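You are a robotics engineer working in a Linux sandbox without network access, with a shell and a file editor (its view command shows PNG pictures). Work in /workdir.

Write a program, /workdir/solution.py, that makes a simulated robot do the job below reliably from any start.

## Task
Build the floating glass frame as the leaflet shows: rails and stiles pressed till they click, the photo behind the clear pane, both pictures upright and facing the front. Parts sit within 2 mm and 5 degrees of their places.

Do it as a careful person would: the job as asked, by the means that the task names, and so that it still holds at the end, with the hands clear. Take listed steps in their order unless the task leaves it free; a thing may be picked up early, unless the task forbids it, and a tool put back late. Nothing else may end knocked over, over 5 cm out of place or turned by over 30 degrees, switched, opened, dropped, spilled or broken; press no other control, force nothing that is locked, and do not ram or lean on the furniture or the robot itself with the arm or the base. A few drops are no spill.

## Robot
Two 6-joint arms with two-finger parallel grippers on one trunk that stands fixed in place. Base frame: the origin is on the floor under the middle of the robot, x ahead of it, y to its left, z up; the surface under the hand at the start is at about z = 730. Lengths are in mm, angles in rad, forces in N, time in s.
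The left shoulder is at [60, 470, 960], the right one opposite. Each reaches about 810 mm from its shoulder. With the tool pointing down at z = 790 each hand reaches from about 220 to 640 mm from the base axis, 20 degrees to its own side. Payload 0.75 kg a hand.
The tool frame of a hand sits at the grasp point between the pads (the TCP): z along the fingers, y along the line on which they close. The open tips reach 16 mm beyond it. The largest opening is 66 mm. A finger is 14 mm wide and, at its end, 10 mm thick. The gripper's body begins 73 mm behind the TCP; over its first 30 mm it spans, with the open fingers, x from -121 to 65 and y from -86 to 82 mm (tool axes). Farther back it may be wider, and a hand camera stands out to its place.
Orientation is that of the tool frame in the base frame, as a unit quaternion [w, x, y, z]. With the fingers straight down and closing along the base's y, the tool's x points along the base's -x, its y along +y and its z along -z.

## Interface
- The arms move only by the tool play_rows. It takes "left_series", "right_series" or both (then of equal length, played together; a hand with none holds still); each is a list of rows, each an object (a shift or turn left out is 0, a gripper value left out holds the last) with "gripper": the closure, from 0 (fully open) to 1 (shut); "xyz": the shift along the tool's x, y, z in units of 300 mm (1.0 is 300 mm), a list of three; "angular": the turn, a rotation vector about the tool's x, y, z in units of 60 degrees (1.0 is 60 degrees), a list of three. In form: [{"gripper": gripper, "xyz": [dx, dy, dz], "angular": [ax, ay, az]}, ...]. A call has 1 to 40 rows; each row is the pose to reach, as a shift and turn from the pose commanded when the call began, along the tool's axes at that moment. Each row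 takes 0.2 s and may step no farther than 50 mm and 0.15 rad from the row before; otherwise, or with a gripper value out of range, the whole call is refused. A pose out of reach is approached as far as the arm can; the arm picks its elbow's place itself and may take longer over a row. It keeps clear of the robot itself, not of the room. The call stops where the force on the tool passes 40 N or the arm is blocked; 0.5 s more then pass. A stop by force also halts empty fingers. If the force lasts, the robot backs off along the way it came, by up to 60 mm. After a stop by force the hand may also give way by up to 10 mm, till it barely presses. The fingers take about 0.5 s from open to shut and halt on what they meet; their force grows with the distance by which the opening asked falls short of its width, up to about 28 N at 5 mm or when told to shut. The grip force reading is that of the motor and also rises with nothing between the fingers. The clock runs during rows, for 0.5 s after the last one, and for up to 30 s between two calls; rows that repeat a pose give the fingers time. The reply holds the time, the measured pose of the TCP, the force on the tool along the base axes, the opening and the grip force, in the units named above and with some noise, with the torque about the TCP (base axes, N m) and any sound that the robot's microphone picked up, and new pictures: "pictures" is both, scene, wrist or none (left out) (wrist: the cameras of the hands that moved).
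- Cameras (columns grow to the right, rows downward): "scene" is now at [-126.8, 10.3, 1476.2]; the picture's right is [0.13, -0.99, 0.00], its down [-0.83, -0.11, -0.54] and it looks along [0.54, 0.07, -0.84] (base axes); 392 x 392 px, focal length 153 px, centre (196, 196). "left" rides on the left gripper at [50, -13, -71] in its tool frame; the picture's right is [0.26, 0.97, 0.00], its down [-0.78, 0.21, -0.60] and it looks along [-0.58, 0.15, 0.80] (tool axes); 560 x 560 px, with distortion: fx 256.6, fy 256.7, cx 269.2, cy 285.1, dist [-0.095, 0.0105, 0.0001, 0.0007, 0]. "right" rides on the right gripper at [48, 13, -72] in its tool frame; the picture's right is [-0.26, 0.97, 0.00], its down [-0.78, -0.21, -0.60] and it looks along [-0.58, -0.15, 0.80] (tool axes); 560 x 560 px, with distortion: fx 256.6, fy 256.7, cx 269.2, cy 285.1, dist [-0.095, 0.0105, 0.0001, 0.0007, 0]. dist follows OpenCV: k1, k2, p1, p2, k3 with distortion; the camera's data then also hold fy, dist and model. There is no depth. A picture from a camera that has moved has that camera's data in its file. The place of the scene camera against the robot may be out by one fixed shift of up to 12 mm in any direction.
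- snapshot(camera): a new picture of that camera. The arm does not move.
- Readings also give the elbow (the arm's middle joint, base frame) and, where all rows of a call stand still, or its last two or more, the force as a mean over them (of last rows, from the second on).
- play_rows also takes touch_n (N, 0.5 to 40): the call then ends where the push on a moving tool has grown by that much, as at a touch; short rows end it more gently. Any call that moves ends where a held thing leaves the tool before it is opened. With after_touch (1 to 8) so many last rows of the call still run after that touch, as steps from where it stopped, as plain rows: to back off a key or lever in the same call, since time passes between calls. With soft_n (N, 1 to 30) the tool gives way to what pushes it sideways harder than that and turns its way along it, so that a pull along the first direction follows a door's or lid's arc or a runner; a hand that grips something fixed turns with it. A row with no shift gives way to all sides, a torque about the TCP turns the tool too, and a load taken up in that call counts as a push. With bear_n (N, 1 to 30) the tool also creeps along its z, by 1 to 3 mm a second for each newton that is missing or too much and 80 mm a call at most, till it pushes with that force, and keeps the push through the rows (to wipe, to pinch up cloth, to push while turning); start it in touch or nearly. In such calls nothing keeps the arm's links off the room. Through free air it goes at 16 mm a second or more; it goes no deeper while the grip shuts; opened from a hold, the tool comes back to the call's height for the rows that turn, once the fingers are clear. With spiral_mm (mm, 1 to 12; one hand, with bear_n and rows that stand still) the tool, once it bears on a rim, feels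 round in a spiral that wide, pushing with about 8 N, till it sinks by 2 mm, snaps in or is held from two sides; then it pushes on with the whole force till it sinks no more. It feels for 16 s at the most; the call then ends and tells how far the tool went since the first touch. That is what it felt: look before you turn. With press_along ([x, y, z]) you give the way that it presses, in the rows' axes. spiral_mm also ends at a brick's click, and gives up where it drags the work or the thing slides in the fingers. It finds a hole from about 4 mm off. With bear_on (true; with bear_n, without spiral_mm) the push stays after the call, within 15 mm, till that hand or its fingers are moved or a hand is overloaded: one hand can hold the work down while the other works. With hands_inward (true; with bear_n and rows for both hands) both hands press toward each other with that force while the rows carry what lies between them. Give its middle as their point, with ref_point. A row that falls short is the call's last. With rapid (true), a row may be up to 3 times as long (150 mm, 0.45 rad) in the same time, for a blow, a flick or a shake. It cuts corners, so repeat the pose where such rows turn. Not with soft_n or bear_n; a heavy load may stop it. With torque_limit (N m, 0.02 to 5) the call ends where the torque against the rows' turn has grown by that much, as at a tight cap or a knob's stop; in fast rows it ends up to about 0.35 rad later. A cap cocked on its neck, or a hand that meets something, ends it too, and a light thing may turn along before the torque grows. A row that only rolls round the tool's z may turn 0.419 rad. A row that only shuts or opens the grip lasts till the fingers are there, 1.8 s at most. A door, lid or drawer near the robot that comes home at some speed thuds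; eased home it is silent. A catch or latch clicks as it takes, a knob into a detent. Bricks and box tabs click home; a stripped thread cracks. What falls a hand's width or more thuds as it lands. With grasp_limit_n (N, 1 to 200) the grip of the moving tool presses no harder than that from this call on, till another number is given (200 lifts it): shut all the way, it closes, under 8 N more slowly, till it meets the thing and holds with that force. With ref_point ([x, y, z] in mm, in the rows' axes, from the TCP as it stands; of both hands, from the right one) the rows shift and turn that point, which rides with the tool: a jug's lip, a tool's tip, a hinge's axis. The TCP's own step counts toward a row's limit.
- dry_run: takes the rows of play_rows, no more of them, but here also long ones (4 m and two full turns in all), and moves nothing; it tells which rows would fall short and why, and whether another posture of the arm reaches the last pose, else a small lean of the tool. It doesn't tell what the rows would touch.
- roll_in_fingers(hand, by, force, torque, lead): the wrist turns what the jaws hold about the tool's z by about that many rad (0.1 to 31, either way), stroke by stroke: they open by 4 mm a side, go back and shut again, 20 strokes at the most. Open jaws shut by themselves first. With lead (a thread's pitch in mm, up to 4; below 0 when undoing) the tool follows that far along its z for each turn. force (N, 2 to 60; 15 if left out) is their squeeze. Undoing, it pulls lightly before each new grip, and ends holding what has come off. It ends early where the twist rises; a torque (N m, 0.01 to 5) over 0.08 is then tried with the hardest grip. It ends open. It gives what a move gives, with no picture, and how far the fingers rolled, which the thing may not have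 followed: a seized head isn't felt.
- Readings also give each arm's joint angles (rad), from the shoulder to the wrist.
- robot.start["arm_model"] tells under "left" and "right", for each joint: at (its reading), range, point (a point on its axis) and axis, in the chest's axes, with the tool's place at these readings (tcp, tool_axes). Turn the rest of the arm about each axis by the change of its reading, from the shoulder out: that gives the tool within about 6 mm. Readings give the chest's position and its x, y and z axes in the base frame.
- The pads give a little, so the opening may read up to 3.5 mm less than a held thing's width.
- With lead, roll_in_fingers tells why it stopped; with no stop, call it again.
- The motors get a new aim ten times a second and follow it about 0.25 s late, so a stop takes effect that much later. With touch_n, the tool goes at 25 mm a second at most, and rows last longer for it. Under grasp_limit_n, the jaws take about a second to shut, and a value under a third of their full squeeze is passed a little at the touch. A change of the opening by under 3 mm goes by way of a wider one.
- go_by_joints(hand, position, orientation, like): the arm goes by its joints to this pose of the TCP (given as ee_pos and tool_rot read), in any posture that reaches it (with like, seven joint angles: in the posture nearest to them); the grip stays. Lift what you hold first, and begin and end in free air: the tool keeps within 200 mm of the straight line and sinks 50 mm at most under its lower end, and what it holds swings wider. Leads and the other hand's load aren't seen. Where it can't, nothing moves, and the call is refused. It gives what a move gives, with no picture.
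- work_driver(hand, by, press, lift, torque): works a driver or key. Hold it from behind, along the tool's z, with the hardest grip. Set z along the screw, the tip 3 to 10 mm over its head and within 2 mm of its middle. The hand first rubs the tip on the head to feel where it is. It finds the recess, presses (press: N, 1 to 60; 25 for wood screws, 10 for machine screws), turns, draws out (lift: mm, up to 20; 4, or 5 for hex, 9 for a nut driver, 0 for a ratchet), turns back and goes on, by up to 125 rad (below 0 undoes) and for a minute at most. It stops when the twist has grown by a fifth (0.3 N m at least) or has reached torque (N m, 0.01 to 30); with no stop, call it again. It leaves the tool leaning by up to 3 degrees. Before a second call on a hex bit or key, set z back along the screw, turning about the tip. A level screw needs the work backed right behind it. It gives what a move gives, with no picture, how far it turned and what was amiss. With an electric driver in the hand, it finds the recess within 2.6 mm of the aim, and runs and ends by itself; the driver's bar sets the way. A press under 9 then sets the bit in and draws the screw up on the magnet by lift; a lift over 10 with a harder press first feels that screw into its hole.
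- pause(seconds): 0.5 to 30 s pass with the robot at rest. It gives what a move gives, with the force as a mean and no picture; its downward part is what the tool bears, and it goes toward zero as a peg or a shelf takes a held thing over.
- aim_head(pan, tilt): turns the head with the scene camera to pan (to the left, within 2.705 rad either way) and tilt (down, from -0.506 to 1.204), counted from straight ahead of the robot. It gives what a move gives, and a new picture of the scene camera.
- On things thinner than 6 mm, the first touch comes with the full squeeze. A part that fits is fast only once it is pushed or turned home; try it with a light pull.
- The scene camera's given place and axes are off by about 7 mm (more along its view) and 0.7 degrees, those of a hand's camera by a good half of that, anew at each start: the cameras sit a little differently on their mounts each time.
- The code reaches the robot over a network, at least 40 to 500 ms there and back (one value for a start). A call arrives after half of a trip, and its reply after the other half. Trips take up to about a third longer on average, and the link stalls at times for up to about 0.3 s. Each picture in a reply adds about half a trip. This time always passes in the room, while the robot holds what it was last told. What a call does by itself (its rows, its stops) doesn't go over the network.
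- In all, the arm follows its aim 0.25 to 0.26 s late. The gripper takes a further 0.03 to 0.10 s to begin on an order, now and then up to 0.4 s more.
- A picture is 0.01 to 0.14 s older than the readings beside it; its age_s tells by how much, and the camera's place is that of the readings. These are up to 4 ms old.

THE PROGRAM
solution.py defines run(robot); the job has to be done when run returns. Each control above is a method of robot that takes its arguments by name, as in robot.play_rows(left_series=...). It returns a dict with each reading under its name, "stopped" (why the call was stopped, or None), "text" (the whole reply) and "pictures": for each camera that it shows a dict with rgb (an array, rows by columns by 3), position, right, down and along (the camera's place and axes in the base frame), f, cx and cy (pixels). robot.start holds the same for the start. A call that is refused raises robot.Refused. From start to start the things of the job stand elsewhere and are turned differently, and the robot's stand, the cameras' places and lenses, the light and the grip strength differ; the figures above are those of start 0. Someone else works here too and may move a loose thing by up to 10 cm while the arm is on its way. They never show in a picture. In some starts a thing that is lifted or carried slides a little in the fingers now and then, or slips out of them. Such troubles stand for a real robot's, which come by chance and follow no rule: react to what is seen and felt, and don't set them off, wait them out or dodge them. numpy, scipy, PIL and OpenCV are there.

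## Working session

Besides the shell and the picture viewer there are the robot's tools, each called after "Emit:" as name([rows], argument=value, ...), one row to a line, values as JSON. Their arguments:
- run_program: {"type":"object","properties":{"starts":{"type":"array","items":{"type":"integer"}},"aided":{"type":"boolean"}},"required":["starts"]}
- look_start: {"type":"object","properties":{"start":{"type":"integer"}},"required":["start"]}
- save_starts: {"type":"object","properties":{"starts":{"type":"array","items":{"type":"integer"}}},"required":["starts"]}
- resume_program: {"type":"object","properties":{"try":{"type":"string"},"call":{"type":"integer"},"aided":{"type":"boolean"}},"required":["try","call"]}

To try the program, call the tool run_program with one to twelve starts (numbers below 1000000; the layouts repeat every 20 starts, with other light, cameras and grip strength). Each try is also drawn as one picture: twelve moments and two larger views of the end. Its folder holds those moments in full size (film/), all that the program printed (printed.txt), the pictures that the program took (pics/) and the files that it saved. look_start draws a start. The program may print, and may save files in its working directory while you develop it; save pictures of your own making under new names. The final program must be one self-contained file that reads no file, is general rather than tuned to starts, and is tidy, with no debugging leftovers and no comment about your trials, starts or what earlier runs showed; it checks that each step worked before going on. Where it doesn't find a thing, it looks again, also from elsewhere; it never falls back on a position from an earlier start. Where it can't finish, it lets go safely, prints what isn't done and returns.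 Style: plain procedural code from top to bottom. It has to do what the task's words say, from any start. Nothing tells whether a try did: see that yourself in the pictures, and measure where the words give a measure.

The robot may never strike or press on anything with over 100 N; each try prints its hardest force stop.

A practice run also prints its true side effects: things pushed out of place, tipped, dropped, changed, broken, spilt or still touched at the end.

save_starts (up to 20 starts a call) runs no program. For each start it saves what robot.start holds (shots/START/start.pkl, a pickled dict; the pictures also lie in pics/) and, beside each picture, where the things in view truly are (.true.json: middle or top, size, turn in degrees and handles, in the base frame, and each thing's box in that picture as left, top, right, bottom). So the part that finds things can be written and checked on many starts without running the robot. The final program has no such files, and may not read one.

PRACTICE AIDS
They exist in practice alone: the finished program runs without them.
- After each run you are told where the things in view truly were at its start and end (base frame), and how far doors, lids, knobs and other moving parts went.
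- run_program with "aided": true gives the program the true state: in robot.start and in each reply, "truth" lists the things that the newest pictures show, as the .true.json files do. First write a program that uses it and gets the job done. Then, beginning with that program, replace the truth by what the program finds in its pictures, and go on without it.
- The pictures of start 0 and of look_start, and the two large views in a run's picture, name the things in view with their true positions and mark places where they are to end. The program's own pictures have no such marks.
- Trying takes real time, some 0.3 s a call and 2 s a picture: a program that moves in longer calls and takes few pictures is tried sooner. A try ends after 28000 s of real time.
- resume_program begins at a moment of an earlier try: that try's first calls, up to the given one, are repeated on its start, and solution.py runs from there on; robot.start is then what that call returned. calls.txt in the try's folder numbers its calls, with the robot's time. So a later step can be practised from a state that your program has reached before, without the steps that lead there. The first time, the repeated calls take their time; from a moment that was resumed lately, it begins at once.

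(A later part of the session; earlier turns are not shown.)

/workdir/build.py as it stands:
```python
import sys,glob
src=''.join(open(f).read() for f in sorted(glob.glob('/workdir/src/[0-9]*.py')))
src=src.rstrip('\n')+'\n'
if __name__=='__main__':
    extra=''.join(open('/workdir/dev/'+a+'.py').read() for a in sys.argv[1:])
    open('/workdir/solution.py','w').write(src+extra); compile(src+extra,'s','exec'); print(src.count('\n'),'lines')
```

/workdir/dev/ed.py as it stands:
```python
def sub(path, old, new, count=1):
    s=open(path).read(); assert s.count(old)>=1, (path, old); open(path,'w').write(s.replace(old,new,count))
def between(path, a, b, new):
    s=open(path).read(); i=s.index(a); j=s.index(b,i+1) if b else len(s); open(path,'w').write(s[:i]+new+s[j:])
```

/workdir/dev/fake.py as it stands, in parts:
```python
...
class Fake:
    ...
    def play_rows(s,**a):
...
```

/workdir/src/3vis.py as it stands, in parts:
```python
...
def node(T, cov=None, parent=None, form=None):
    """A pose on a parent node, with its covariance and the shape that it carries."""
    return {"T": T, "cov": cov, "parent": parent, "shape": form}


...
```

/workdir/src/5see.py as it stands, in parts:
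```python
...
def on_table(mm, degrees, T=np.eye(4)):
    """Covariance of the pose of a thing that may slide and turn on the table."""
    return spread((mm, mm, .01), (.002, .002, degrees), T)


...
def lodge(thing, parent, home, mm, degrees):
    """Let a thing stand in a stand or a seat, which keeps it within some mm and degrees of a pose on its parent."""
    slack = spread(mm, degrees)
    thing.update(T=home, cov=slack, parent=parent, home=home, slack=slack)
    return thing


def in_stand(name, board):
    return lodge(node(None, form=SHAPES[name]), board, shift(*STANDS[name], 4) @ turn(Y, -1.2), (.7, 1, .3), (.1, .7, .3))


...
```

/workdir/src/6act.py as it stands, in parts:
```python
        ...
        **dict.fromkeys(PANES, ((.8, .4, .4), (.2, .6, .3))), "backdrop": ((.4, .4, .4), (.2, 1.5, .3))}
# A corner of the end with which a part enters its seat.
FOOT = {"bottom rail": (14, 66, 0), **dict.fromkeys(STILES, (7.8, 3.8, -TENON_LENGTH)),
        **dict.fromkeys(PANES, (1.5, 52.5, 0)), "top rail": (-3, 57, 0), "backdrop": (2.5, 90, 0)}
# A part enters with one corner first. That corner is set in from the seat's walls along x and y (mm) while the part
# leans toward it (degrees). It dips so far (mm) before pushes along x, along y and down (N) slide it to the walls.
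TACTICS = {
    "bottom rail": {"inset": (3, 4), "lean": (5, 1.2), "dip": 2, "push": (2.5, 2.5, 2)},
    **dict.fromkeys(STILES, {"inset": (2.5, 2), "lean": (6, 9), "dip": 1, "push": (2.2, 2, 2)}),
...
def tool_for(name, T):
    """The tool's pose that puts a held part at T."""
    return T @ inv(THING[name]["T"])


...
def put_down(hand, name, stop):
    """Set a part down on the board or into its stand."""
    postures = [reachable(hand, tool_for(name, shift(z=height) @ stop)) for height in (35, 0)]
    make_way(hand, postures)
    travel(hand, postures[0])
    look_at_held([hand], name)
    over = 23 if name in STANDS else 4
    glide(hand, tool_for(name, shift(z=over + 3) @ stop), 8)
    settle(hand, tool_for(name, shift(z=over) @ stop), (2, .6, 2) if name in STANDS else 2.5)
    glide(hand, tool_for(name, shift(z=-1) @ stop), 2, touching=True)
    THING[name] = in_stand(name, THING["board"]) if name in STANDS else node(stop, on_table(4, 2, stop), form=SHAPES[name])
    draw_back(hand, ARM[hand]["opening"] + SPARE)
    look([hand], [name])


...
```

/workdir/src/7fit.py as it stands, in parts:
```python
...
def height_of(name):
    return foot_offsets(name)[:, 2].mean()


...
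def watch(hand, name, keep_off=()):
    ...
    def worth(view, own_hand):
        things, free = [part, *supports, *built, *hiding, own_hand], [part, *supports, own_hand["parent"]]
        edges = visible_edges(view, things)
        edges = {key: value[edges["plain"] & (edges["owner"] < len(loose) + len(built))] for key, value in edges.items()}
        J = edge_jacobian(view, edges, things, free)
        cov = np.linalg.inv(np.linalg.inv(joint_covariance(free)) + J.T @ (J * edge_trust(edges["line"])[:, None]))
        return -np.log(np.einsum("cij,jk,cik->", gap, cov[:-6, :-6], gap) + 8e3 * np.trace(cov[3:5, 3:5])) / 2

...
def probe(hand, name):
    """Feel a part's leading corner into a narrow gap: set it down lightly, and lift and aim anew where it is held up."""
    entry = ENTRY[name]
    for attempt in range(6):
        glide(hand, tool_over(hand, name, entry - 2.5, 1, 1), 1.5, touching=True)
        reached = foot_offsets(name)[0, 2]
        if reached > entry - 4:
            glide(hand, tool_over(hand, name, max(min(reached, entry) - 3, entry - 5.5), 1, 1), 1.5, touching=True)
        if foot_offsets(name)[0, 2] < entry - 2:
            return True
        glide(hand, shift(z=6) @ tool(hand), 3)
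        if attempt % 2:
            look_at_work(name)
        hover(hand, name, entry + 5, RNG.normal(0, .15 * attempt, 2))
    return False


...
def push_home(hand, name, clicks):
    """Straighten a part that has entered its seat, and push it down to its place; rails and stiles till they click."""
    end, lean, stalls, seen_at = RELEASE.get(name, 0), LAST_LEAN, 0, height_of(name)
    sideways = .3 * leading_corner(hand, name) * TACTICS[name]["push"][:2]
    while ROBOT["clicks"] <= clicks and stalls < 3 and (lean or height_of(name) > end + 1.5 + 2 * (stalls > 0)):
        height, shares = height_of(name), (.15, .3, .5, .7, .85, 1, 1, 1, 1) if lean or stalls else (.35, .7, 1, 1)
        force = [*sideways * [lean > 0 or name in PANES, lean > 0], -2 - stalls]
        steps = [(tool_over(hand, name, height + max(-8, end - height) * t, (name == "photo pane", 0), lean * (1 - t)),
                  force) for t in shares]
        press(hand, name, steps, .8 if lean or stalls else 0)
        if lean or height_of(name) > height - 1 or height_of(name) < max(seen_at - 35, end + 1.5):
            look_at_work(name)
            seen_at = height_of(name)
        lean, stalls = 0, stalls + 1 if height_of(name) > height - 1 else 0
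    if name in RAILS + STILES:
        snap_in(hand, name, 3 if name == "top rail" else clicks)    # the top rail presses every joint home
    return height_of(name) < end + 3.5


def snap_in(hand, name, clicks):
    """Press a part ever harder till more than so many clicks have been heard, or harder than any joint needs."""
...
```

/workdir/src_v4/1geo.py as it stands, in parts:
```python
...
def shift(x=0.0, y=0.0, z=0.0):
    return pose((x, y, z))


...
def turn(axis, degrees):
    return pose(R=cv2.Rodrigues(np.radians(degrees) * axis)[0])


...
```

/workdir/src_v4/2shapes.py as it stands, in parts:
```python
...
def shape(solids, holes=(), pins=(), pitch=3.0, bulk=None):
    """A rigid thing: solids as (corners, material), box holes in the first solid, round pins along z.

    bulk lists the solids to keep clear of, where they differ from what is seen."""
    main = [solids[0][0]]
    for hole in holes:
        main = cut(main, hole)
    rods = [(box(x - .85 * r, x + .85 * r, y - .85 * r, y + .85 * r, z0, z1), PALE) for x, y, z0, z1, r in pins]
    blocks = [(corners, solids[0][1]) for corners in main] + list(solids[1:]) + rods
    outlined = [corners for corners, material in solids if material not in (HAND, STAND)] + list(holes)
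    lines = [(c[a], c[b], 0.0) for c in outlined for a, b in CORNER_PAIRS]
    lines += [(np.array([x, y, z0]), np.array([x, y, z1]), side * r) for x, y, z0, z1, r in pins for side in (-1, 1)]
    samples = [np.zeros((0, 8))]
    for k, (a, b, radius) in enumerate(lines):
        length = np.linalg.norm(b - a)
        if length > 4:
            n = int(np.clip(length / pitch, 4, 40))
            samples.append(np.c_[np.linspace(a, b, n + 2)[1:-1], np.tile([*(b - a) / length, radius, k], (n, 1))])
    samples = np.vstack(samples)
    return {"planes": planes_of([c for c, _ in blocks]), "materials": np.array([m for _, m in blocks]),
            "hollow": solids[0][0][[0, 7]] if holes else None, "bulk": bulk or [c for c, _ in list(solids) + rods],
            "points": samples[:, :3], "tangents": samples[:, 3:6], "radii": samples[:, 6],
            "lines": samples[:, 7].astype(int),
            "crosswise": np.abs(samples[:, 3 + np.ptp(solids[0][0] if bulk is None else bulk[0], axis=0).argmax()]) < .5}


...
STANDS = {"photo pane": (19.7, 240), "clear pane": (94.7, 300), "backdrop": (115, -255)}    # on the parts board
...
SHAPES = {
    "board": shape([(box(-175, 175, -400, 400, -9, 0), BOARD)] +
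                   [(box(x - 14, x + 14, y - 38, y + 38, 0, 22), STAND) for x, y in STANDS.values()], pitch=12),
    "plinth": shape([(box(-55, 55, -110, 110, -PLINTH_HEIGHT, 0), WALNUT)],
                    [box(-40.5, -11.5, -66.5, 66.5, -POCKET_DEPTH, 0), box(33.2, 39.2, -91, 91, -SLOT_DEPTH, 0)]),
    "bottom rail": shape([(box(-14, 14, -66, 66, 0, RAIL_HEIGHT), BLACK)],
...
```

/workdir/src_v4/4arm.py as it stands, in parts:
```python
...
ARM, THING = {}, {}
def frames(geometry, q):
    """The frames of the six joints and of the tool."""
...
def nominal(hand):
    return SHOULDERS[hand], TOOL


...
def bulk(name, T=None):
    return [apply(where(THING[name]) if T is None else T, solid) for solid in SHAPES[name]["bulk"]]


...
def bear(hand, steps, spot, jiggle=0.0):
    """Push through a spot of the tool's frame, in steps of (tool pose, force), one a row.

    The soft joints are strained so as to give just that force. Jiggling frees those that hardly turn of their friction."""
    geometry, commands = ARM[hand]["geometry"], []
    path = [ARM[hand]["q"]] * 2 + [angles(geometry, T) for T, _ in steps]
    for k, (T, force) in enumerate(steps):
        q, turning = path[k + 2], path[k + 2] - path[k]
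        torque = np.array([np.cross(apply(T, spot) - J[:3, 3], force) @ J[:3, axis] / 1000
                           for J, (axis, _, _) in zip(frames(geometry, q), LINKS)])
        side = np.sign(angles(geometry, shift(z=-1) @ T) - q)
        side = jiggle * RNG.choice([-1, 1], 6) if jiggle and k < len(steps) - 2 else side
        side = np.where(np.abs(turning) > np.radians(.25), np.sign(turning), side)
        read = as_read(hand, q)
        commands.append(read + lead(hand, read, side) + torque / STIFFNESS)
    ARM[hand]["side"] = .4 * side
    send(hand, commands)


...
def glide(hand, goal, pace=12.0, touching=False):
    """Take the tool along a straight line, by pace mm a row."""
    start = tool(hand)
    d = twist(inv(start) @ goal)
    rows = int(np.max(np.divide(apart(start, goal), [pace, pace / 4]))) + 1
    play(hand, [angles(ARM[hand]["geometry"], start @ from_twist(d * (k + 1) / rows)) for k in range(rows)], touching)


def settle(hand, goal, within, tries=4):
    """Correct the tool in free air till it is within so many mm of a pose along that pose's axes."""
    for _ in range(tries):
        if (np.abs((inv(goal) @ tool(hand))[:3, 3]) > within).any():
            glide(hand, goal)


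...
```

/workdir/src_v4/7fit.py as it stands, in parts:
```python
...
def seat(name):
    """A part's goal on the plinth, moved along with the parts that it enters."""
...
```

```bash
cd /workdir && for a in "021_start26 252 266" "023_start50 208 222" "023_start50 314 330" "026_start95 183 196" "025_start63 12 17" "025_start71 62 68" "026_start70 384 390" "017_start8 440 446"; do set -- $a; echo "=== $1"; W=250 ./lg $1 $2 $3 'miss|innov' | grep -v "moved" | cut -c1-250 | head -14; done
```

```text
=== 021_start26
[252 513s] l 3 at [487.37 337.98 883.44] F [-1.8, -0.6, 0.3] op 21.0 
[253 514s] l 1 at [487.35 338.17 883.32] F [-0.7, 0.3, -0.8] op 2.5 
[254 516s] l 8 at [487.04 338.72 912.3] F [-0.3, -0.6, -4.3] op 2.5 
[255 516s] LOOK ['left'] ['photo pane'] 1.2s plinth 97/115 board 16/16 photo 137/256(98/108) clear 36/44 bottom 10/10 first 85/85
[255 516s] CHECKPOINT held photo pane
[255 516s] BEGIN carry_over photo pane
[256 524s] r 24 at [300.12 -435.57 1094.64] F [3.7, 1.0, 2.9] op 35.6 
[257 527s] l 20 at [503.54 319.81 1051.68] F [0.2, 0.5, 1.5] op 0.0 stopped in row 8 (left hand): the held thing left the tool; the commanded pose is now the measured one ['stopped in row 8 (left hand): the held thing left the tool; the commanded pos
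[257 527s] PRINT the photo pane has slipped out of the fingers; trying again
[258 528s] l 3 at [504.07 319.99 1048.99] F [1.0, -1.1, 2.3] op 0.0 
[259 530s] r 3 at [299.82 -435.57 1094.23] F [0.3, 0.4, 0.3] op 35.6 
[260 531s] l 1 at [503.99 320.28 1047.99] F [-1.3, -0.5, 1.1] op 65.7 
[261 538s] l 6 at [465.03 376.67 1021.67] F [4.9, 0.1, 1.5] op 65.7 
[262 538s] LOOK ['left'] ['photo pane'] 0.8s plinth 114/140 board 37/39 photo 76/146(76/132) clear 43/116 bottom 7/7 first 88/91
=== 023_start50
[208 499s] l 6 at [444.55 229.23 886.02] F [1.1, 0.2, 2.0] op 20.7 ['the right wrist leant on something, up to 5 N'] 
[209 499s] LOOK ['left'] ['photo pane'] 0.4s plinth 79/94 board 13/17 photo 270/343(132/139) clear 90/145 backdr 208/233 bottom 3/3 first 130/140 second 3/3 top ra 1/1
[210 501s] l 3 at [443.79 228.68 885.61] F [-4.0, 1.4, -0.6] op 20.7 ['the right wrist leant on something, up to 4 N'] 
[211 503s] l 3 at [446.42 228.33 888.54] F [-3.1, 0.5, 0.2] op 20.7 
[212 504s] l 1 at [446.52 228.3 888.56] F [-2.2, 0.2, 0.2] op 2.4 
[213 507s] l 8 at [445.11 229.44 920.91] F [1.2, -0.5, 0.4] op 0.0 stopped in row 8 (left hand): the held thing left the tool; the commanded pose is now the measured one ['stopped in row 8 (left hand): the held thing left the tool; the commanded pose
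[213 507s] PRINT the photo pane has slipped out of the fingers; trying again
[214 508s] l 3 at [444.61 229.41 921.] F [0.9, -0.3, -0.2] op 0.0 
[215 509s] r 3 at [362.95 -64.14 838.23] F [-0.4, -0.8, -0.7] op 34.8 ["right hand out of reach, approached as far as the arm can: row 2 (row 2: the arm would meet the robot's body; short by 4.0 mm and 0.0 rad)"] 
[216 510s] l 1 at [444.8 230.28 920.59] F [-0.4, -1.5, -1.9] op 66.2 
[217 515s] l 12 at [451.54 255.75 1006.43] F [-4.1, 3.1, -1.9] op 66.2 
[218 515s] LOOK ['left'] ['photo pane'] 0.5s plinth 223/246 board 46/64 photo 140/198(124/126) clear 198/326 backdr 183/217 bottom 8/8 first 190/197 second 84/96 top ra 48/48
[218 515s] PLAN photo pane left cost 0.6 pad [0. 0. 134.] dir [0. -0.57 -0.82] camx [0. -0.82 0.57] stop None 1.6s
[219 519s] l 1 at [452.17 254.2 1007.83] F [-3.6, 2.8, -1.3] op 21.2 
=== 023_start50
[314 672s] l 4 at [520.06 274.73 909.01] F [7.4, -6.0, 0.4] op 20.4 
[315 673s] l 3 at [520.88 274.6 914.29] F [8.5, -5.5, 0.3] op 20.4 
[316 675s] l 6 at [520.25 288.42 894.66] F [3.8, -3.7, -1.1] op 20.4 
[317 675s] LOOK ['left'] ['clear pane'] 0.5s board 19/19 clear 312/312(114/114)
[318 677s] l 1 at [519.93 288.86 895.59] F [5.9, -3.6, 0.1] op 2.6 
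[319 680s] l 8 at [519.53 290.37 930.14] F [-4.2, 3.0, -1.3] op 0.2 stopped in row 8 (left hand): the held thing left the tool; the commanded pose is now the measured one ['stopped in row 8 (left hand): the held thing left the tool; the commanded pos
[319 680s] PRINT the clear pane has slipped out of the fingers; trying again
[320 681s] l 3 at [519.73 290.58 930.22] F [2.1, -1.2, -0.3] op 0.2 
[321 682s] r 3 at [362.51 -71.22 1029.75] F [1.8, 2.7, 0.1] op 65.8 
[322 684s] l 1 at [519.75 290.68 930.32] F [1.8, -0.8, 1.3] op 66.0 
[323 691s] l 23 at [542.15 312.82 1001.09] F [0.2, -0.3, -2.1] op 66.0 
[324 691s] LOOK ['left'] ['clear pane'] 0.4s plinth 128/161 board 41/41 clear 182/336(150/162) first 2/2
[324 691s] PLAN clear pane left cost 1.1 pad [0. 0. 141.] dir [0. -0.57 -0.82] camx [0. -0.82 0.57] stop None 1.4s
[325 694s] l 1 at [543.54 314.43 1002.79] F [-1.2, -0.5, -0.6] op 20.7 
=== 026_start95
[183 572s] l 6 at [432. 215.91 885.21] F [-3.5, 1.3, 0.4] op 20.6 
[184 572s] LOOK ['left'] ['photo pane'] 0.7s plinth 226/231 board 26/26 photo 241/348(142/148) clear 36/47 bottom 8/8 first 105/106
[185 575s] l 3 at [434.31 214.51 888.15] F [3.1, -1.2, -1.2] op 20.6 
[186 576s] l 1 at [434.1 214.51 888.05] F [1.3, -0.7, -0.2] op 2.4 
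[187 579s] l 8 at [432.75 215.56 921.49] F [-0.4, -1.3, 0.1] op 0.0 stopped in row 8 (left hand): the held thing left the tool; the commanded pose is now the measured one ['stopped in row 8 (left hand): the held thing left the tool; the commanded pos
[188 580s] l 1 at [432.65 215.56 921.48] F [-0.4, 0.3, 0.1] op 6.0 
[188 580s] PRINT the photo pane has slipped out of the fingers; trying again
[189 581s] l 3 at [432.44 215.66 921.48] F [0.8, -1.1, -1.4] op 6.0 
[190 583s] r 3 at [402.89 -98.15 832.93] F [0.0, 1.0, 0.0] op 35.3 
[191 584s] l 1 at [432.64 215.76 921.78] F [-1.1, 0.0, -1.3] op 66.0 
[192 591s] l 16 at [445.52 237.96 1022.98] F [-2.4, 0.3, -1.4] op 66.0 
[193 591s] LOOK ['left'] ['photo pane'] 0.6s plinth 175/178 board 40/40 photo 180/292(154/166) clear 290/315 bottom 10/10 first 86/87
[193 591s] PLAN photo pane left cost 1.3 pad [0. 0. 141.] dir [0. -0.74 -0.67] camx [-0. 0.67 -0.74] stop None 3.2s
[194 597s] l 1 at [446.22 237.56 1025.45] F [-5.4, 2.9, -2.1] op 21.0 
=== 025_start63
[12 51s] l 1 at [336.45 290.15 764.64] F [0.3, 0.5, 0.3] op 26.8 
[13 53s] l 8 at [335.27 291.43 795.67] F [0.6, -0.3, -3.8] op 26.8 
[14 53s] LOOK ['left'] ['bottom rail'] 0.9s photo 129/141 bottom 130/141(23/23)
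[14 53s] CHECKPOINT held bottom rail
[14 53s] BEGIN carry_over bottom rail
[15 58s] l 40 at [326.89 257.27 865.64] F [1.9, -2.6, 0.3] op 0.0 stopped in row 9 (left hand): the held thing left the tool; the commanded pose is now the measured one ['stopped in row 9 (left hand): the held thing left the tool; the commanded pose 
[15 58s] PRINT the bottom rail has slipped out of the fingers; trying again
[16 60s] l 3 at [326.18 258.26 864.35] F [1.9, -1.8, 0.4] op 0.0 
[17 62s] r 3 at [352.67 -263.97 1003.16] F [0.2, 1.1, -0.1] op 65.9 
=== 025_start71
[62 189s] l 4 at [331.68 -23.41 777.55] F [0.1, -0.1, -0.1] op 35.8 
[63 191s] l 6 at [330.42 -39.44 757.88] F [-2.3, 2.0, -1.1] op 35.8 
[64 191s] LOOK ['left'] ['first stile'] 0.5s first 123/141(16/16) second 157/157
[65 193s] l 1 at [330.7 -39.74 758.23] F [-2.7, 3.5, 1.3] op 17.4 
[66 196s] l 8 at [331.13 -40.62 793.56] F [-1.4, 1.6, 0.0] op 0.0 stopped in row 8 (left hand): the held thing left the tool; the commanded pose is now the measured one ['stopped in row 8 (left hand): the held thing left the tool; the commanded pose 
[66 196s] PRINT the first stile has slipped out of the fingers; trying again
[67 197s] l 3 at [331.21 -40.62 793.66] F [-2.5, 2.8, 0.5] op 0.0 stopped in row 1 (left hand): the held thing left the tool; the commanded pose is now the measured one ['stopped in row 1 (left hand): the held thing left the tool; the commanded pose 
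[67 197s] Traceback (most recent call last):
 File "solution.py", line 1710, in install
 return fit_in(fetch(name), name)
 ~~~~~^^^^^^
 File "solution.py", line 1436, in fetch
 pick(name, *plan(name))
 ~~~~^^^^^^^^^^^^^^^^^^^
=== 026_start70
[384 766s] r 1 at [354.27 -311.42 759.42] F [-1.6, 0.2, 0.8] op 26.8 
[385 768s] r 8 at [352.5 -311.99 791.12] F [0.1, -0.3, -2.9] op 26.8 
[386 768s] LOOK ['right'] ['top rail'] 0.4s board 5/5 top ra 63/63(8/8)
[387 774s] l 22 at [301.51 451.59 1102.49] F [3.6, -0.1, 2.5] op 20.5 
[388 776s] r 40 at [377.88 -267.31 829.14] F [2.3, 2.0, 1.1] op 0.0 stopped in row 9 (right hand): the held thing left the tool; the commanded pose is now the measured one ['stopped in row 9 (right hand): the held thing left the tool; the commanded p
[389 777s] r 1 at [377.58 -268.21 828.54] F [1.3, 1.3, 0.9] op 31.1 
[389 777s] PRINT the top rail has slipped out of the fingers; trying again
[390 778s] l 3 at [301.22 451.8 1102.07] F [0.1, -0.7, -0.8] op 20.5 
=== 017_start8
[440 851s] l 6 at [311.56 -16.66 765.12] F [-0.3, -0.8, 0.6] op 46.7 
[441 851s] LOOK ['left'] ['top rail'] 0.4s plinth 8/8 board 4/16 backdr 68/77 top ra 97/97
[442 853s] l 3 at [311.43 -14.77 762.15] F [0.3, 1.0, 0.2] op 46.7 
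[443 855s] l 1 at [311.2 -15.14 761.84] F [0.9, 0.9, 1.5] op 26.8 
[444 858s] l 8 at [310.08 -13.13 791.3] F [0.9, -2.7, 0.6] op 0.2 stopped in row 8 (left hand): the held thing left the tool; the commanded pose is now the measured one ['stopped in row 8 (left hand): the held thing left the tool; the commanded pose 
[445 858s] PRINT the top rail has slipped out of the fingers; trying again
[446 860s] l 3 at [309.96 -12.66 791.76] F [-1.5, 3.3, -1.2] op 0.2 
```

```bash
cd /workdir && grep -h -o -E "\['[^]]*\]|\[\"[^]]*\]" runs/02[56]*/log.txt | grep -v -E "^\['(left|right|bottom rail|first stile|second stile|photo pane|clear pane|top rail|backdrop|plinth)'(, 'right')?\]$" | sed -E 's/[0-9.]+/N/g' | cut -c1-170 | sort | uniq -c | sort -rn | head -30; grep -H -E "leant|touched|struck|rubbed" runs/02[56]*/log.txt | cut -c1-200 | head -40
```

```text
     83 ['heard: snap']
     35 ['stops so far: N, the hardest at N N']
     18 ['stopped']
     15 ['stops so far: N, the hardest at N N', 'stopped in row N (left hand): the force on the tool passed its limit at N N (the readings are from after the stop); the commanded
     15 ['parent']
      9 ['geometry']
      7 ['nN']
      6 ['stops so far: N']
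      5 ['stops so far: N', 'stopped in row N (left hand): the arm was blocked; the commanded pose is now the measured one']
      5 ['stopped in row N (left hand): the held thing left the tool; the commanded pose is now the measured one']
      4 ['stops so far: N', 'stopped in row N (right hand): the arm was blocked; the commanded pose is now the measured one']
      2 ["side"]
      2 ["geometry"]
      2 ["command"]
      1 ['stopped in row N (right hand): the held thing left the tool; the commanded pose is now the measured one']
      1 ['heard: snap, snap']
```

```bash
cd /workdir && grep -H -E "stops so far" runs/02[56]*/log.txt | grep -E "passed its limit|blocked" | cut -c1-210 | awk -F: '!s[$1]++' ; grep -c leant runs/02[1-6]*/log.txt | grep -v ":0"
```

```text
runs/025_start60/log.txt:[410 774s]     l 6  at [403.96  38.7  938.85] F [1.0, -0.6, -0.1] op 26.9 stopped in row 5 (left hand): the arm was blocked; the commanded pose is now the measured one ['stops so far: 1
runs/025_start61/log.txt:[271 633s]     r 23  at [477.81 -37.35 938.02] F [-6.3, -5.9, -3.5] op 27.0 stopped in row 4 (right hand): the arm was blocked; the commanded pose is now the measured one ['stops so far
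runs/025_start63/log.txt:[271 678s]     l 6  at [439.34  45.41 943.19] F [-5.0, 4.2, -6.2] op 26.8 stopped in row 4 (left hand): the arm was blocked; the commanded pose is now the measured one ['stops so far: 1
runs/025_start64/log.txt:[264 607s]     l 21  at [555.62 110.97 946.73] F [-8.6, 5.1, -3.5] op 27.6 stopped in row 4 (left hand): the arm was blocked; the commanded pose is now the measured one ['stops so far: 
runs/025_start66/log.txt:[441 959s]     l 7  at [344.4   18.17 796.87] F [0.7, -1.9, 4.6] op 27.1 stopped in row 5 (left hand): the force on the tool passed its limit at 42 N (the readings are from after the st
runs/025_start68/log.txt:[275 565s]     l 25  at [468.33 208.72 945.04] F [-7.2, 7.1, -3.4] op 26.9 stopped in row 5 (left hand): the arm was blocked; the commanded pose is now the measured one ['stops so far: 
runs/025_start74/log.txt:[280 603s]     r 21  at [456.33 -91.27 948.39] F [-9.4, -8.5, -6.3] op 27.2 stopped in row 4 (right hand): the arm was blocked; the commanded pose is now the measured one ['stops so far
runs/025_start75/log.txt:[335 705s]     r 25  at [462.29 -98.25 938.86] F [-8.3, -8.2, -5.4] op 26.9 stopped in row 5 (right hand): the arm was blocked; the commanded pose is now the measured one ['stops so far
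runs/025_start77/log.txt:[208 470s]     r 22  at [479.29 -49.38 943.22] F [-7.3, -5.8, -5.1] op 27.1 stopped in row 5 (right hand): the arm was blocked; the commanded pose is now the measured one ['stops so far
runs/025_start79/log.txt:[246 549s]     l 20  at [469.05  87.27 945.95] F [-3.8, 2.4, -1.5] op 26.9 stopped in row 4 (left hand): the arm was blocked; the commanded pose is now the measured one ['stops so far: 
runs/023_start50/log.txt:8
```

```bash
cd /workdir && cat > /tmp/e3.py <<'E'
exec(open('dev/ed.py').read())
sub('src/2shapes.py','''    samples = np.vstack(samples)
''','''    samples = np.vstack(samples)
    longest = np.ptp(solids[0][0] if bulk is None else bulk[0], axis=0).argmax()
''')
sub('src/2shapes.py','''            "lines": samples[:, 7].astype(int),
            "crosswise": np.abs(samples[:, 3 + np.ptp(solids[0][0] if bulk is None else bulk[0], axis=0).argmax()]) < .5}''',
'''            "lines": samples[:, 7].astype(int), "crosswise": np.abs(samples[:, 3 + longest]) < .5}''')
sub('src/4arm.py','''    The soft joints are strained so as to give just that force. Jiggling frees those that hardly turn of their friction."""''',
'''    The soft joints are strained so as to give just that force. Jiggling overcomes the friction in those at rest."""''')
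sub('src/5see.py','''    return lodge(node(None, form=SHAPES[name]), board, shift(*STANDS[name], 4) @ turn(Y, -1.2), (.7, 1, .3), (.1, .7, .3))''',
'''    home = shift(*STANDS[name], 4) @ turn(Y, -1.2)
    return lodge(node(None, form=SHAPES[name]), board, home, (.7, 1, .3), (.1, .7, .3))''')
sub('src/6act.py','''    over = 23 if name in STANDS else 4
    glide(hand, tool_for(name, shift(z=over + 3) @ stop), 8)
    settle(hand, tool_for(name, shift(z=over) @ stop), (2, .6, 2) if name in STANDS else 2.5)''','''    clear = 23 if name in STANDS else 4
    glide(hand, tool_for(name, shift(z=clear + 3) @ stop), 8)
    settle(hand, tool_for(name, shift(z=clear) @ stop), (2, .6, 2) if name in STANDS else 2.5)''')
sub('src/6act.py','''    THING[name] = in_stand(name, THING["board"]) if name in STANDS else node(stop, on_table(4, 2, stop), form=SHAPES[name])
''','''    lying = node(stop, on_table(4, 2, stop), form=SHAPES[name])
    THING[name] = in_stand(name, THING["board"]) if name in STANDS else lying
''')
sub('src/7fit.py','''        edges = {key: value[edges["plain"] & (edges["owner"] < len(loose) + len(built))] for key, value in edges.items()}
''','''        useful = edges["plain"] & (edges["owner"] < len(loose) + len(built))
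        edges = {key: value[useful] for key, value in edges.items()}
''')
sub('src/7fit.py','''"""Feel a part's leading corner into a narrow gap: set it down lightly, and lift and aim anew where it is held up."""''',
'''"""Feel a part's leading corner into a narrow gap: set it down lightly; where it is held up, lift and aim anew."""''')
sub('src/7fit.py','''        snap_in(hand, name, 3 if name == "top rail" else clicks)    # the top rail presses every joint home
    return height_of(name) < end + 3.5''','''        snap_in(hand, name, 3 if name == "top rail" else clicks)    # the top rail presses every joint home
        return height_of(name) < 5
    return height_of(name) < end + 3.5''')
sub('src/6act.py','''# A corner of the end with which a part enters its seat.
''','''# A corner of the end with which a part enters its seat; of the top rail, the rear rim of a dowel hole.
''')
sub('src/6act.py','''dips so far (mm) before pushes along x, along y and down (N) slide it to the walls.
''','''dips so far (mm) before pushes along x, along y and down (N) slide it to the walls.
# The top rail leans the other way, so that the rims of its holes catch on the dowels as it slides over them.
''')
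E
python /tmp/e3.py; python build.py; awk 'length>120{print FILENAME": "FNR": "length}' src/*.py; cat dev/fake.py | head -70; (timeout 560 python dev/fake.py -q 0 | tail -15)
```

```text
1759 lines
# the whole program on an ideal robot without pictures: fake.py LAYOUT[:x,y] ...
exec(open('dev/c4.py').read())
import io
class Fake:
    class Refused(Exception): pass
    def __init__(s): s.cmd={h:frames(nominal(h),ARM[h]['command'])[-1] for h in HANDS}; s.op={h:66 for h in HANDS}; s.t=0
    def play_rows(s,**a):
        (k,rows),=a.items(); h=k[:-7]; assert 1<=len(rows)<=40; last=np.eye(4); s.t+=.2*len(rows)+1.2; text=''
        for r in rows:
            if 'gripper' in r: s.op[h]=DBG['w'] if r['gripper']==1 else 66*(1-r['gripper']); continue
            T=from_twist(np.r_[np.array(r['xyz'])*300,np.array(r['angular'])*np.pi/3]); mm,dg=apart(last,T); last=T
            assert mm<=50 and dg<=8.59,(mm,dg)
        s.cmd[h]=s.cmd[h]@last; T=DBG.pop('to',None)
        T=frames(nominal(h),ARM[h]['read'])[-1] if T is None else T
        x,y,z,w=Rotation.from_matrix(T[:3,:3]).as_quat()
        return {'t':s.t,'text':DBG.pop('text',''),'stopped':None,h+'_ee_pos':T[:3,3],h+'_tool_rot':[w,x,y,z],h+'_opening':s.op[h],h+'_contact_force':[0,0,0]}
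_p2,_b2,_pk2,_s2=play,bear,pick,send
def send(h,c):
    if 'goal' in DBG: DBG['to']=DBG.pop('goal')
    r=_s2(h,c); return r
def play(h,ps,touching=False):
    c=frames(nominal(h),ps[-1])[-1]; DBG['goal']=c; _p2(h,ps); take_reading(h,c)
def bear(h,steps,*a):
    DBG['goal']=steps[-1][0]
    if steps[-1][1][2]<-9.5: DBG['text']='heard: snap'
    _b2(h,steps,*a)
def pick(name,h,g,stop): DBG['w']=g[2]-.5; _pk2(name,h,g,stop)
def snapshots(h): return []
def keyof(r): return ''
def interpret(v,wanted=()): return {n:np.full(5,100) for n in THING}
def get_bearings(r): ROBOT.update(robot=r,clicks=0,setbacks=0)
def P(*a):
    if a[0] in ('PLAN','DONE') or 0: _print('  ',*[x for x in (a if a[0]!='PLAN' else a[:6]+a[6:8]+a[10:])])
if '-q' in sys.argv:
    def P(*a):
        if a[0]=='PLAN': _print('  %s %s %s %s%s'%(a[1][:6],a[2][0],a[3][5:],a[5].round().astype(int)[1:],'' if a[11] is None else ' ->'),end='')
    def print(*a):
        if 'its place.' not in a[0]: _print(*a)
for a in sys.argv[1:]:
    if a[0]=='-': continue
    s,_,p=a.partition(':'); setup(int(s),eval(p) if p else None); _print('\nlayout',a,where(THING['plinth'])[:2,3])
    for h in HANDS:
        ARM[h]["command"] = ARM[h]["read"] + lead(h, ARM[h]["read"], np.zeros(6)); calibrate_camera(h,DBG['st']['pictures'][h])
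    DBG['t']=0; run(Fake()); _print(' t',round(DBG['t']))

layout 0 [475.  50.]
  bottom l 4.5 [42 17] ->  bottom l 0.0 [ 0 17]  first  r 0.8 [ 0 24] ->  first  l 0.5 [ 0 24]  second r 0.5 [ 0 24]  photo  l 0.6 [  0 134]  clear  l 1.1 [  0 141]  top ra r 0.2 [ 0 10] ->  top ra l 0.6 [ 0 10]  backdr r 1.7 [-22 203]Traceback (most recent call last):
  File "/workdir/dev/fake.py", line 44, in <module>
    DBG['t']=0; run(Fake()); _print(' t',round(DBG['t']))
                ~~~^^^^^^^^
  File "<string>", line 1755, in run
  File "<string>", line 132, in install
  File "<string>", line 1729, in install
  File "<string>", line 128, in fit_in
  File "<string>", line 1686, in fit_in
  File "<string>", line 1672, in leave_upright
  File "<string>", line 110, in g
  File "<string>", line 1647, in let_go
  File "<string>", line 46, in call
  File "<string>", line 705, in call
AttributeError: 'Fake' object has no attribute 'pause'
```

```bash
cd /workdir && python - <<'E'
exec(open('dev/ed.py').read())
sub('dev/fake.py','    def play_rows(s,**a):',"    def pause(s,seconds): return {'t':s.t,'text':'','stopped':None,'left_contact_force':0,'left_opening':0,'left_ee_pos':frames(nominal('left'),ARM['left']['read'])[-1][:3,3],'left_tool_rot':np.roll(Rotation.from_matrix(frames(nominal('left'),ARM['left']['read'])[-1][:3,:3]).as_quat(),1),'left_opening':s.op['left']}\n    def play_rows(s,**a):")
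E
: > resume.txt; python build.py dbg2 t9
```

```text
1759 lines
```

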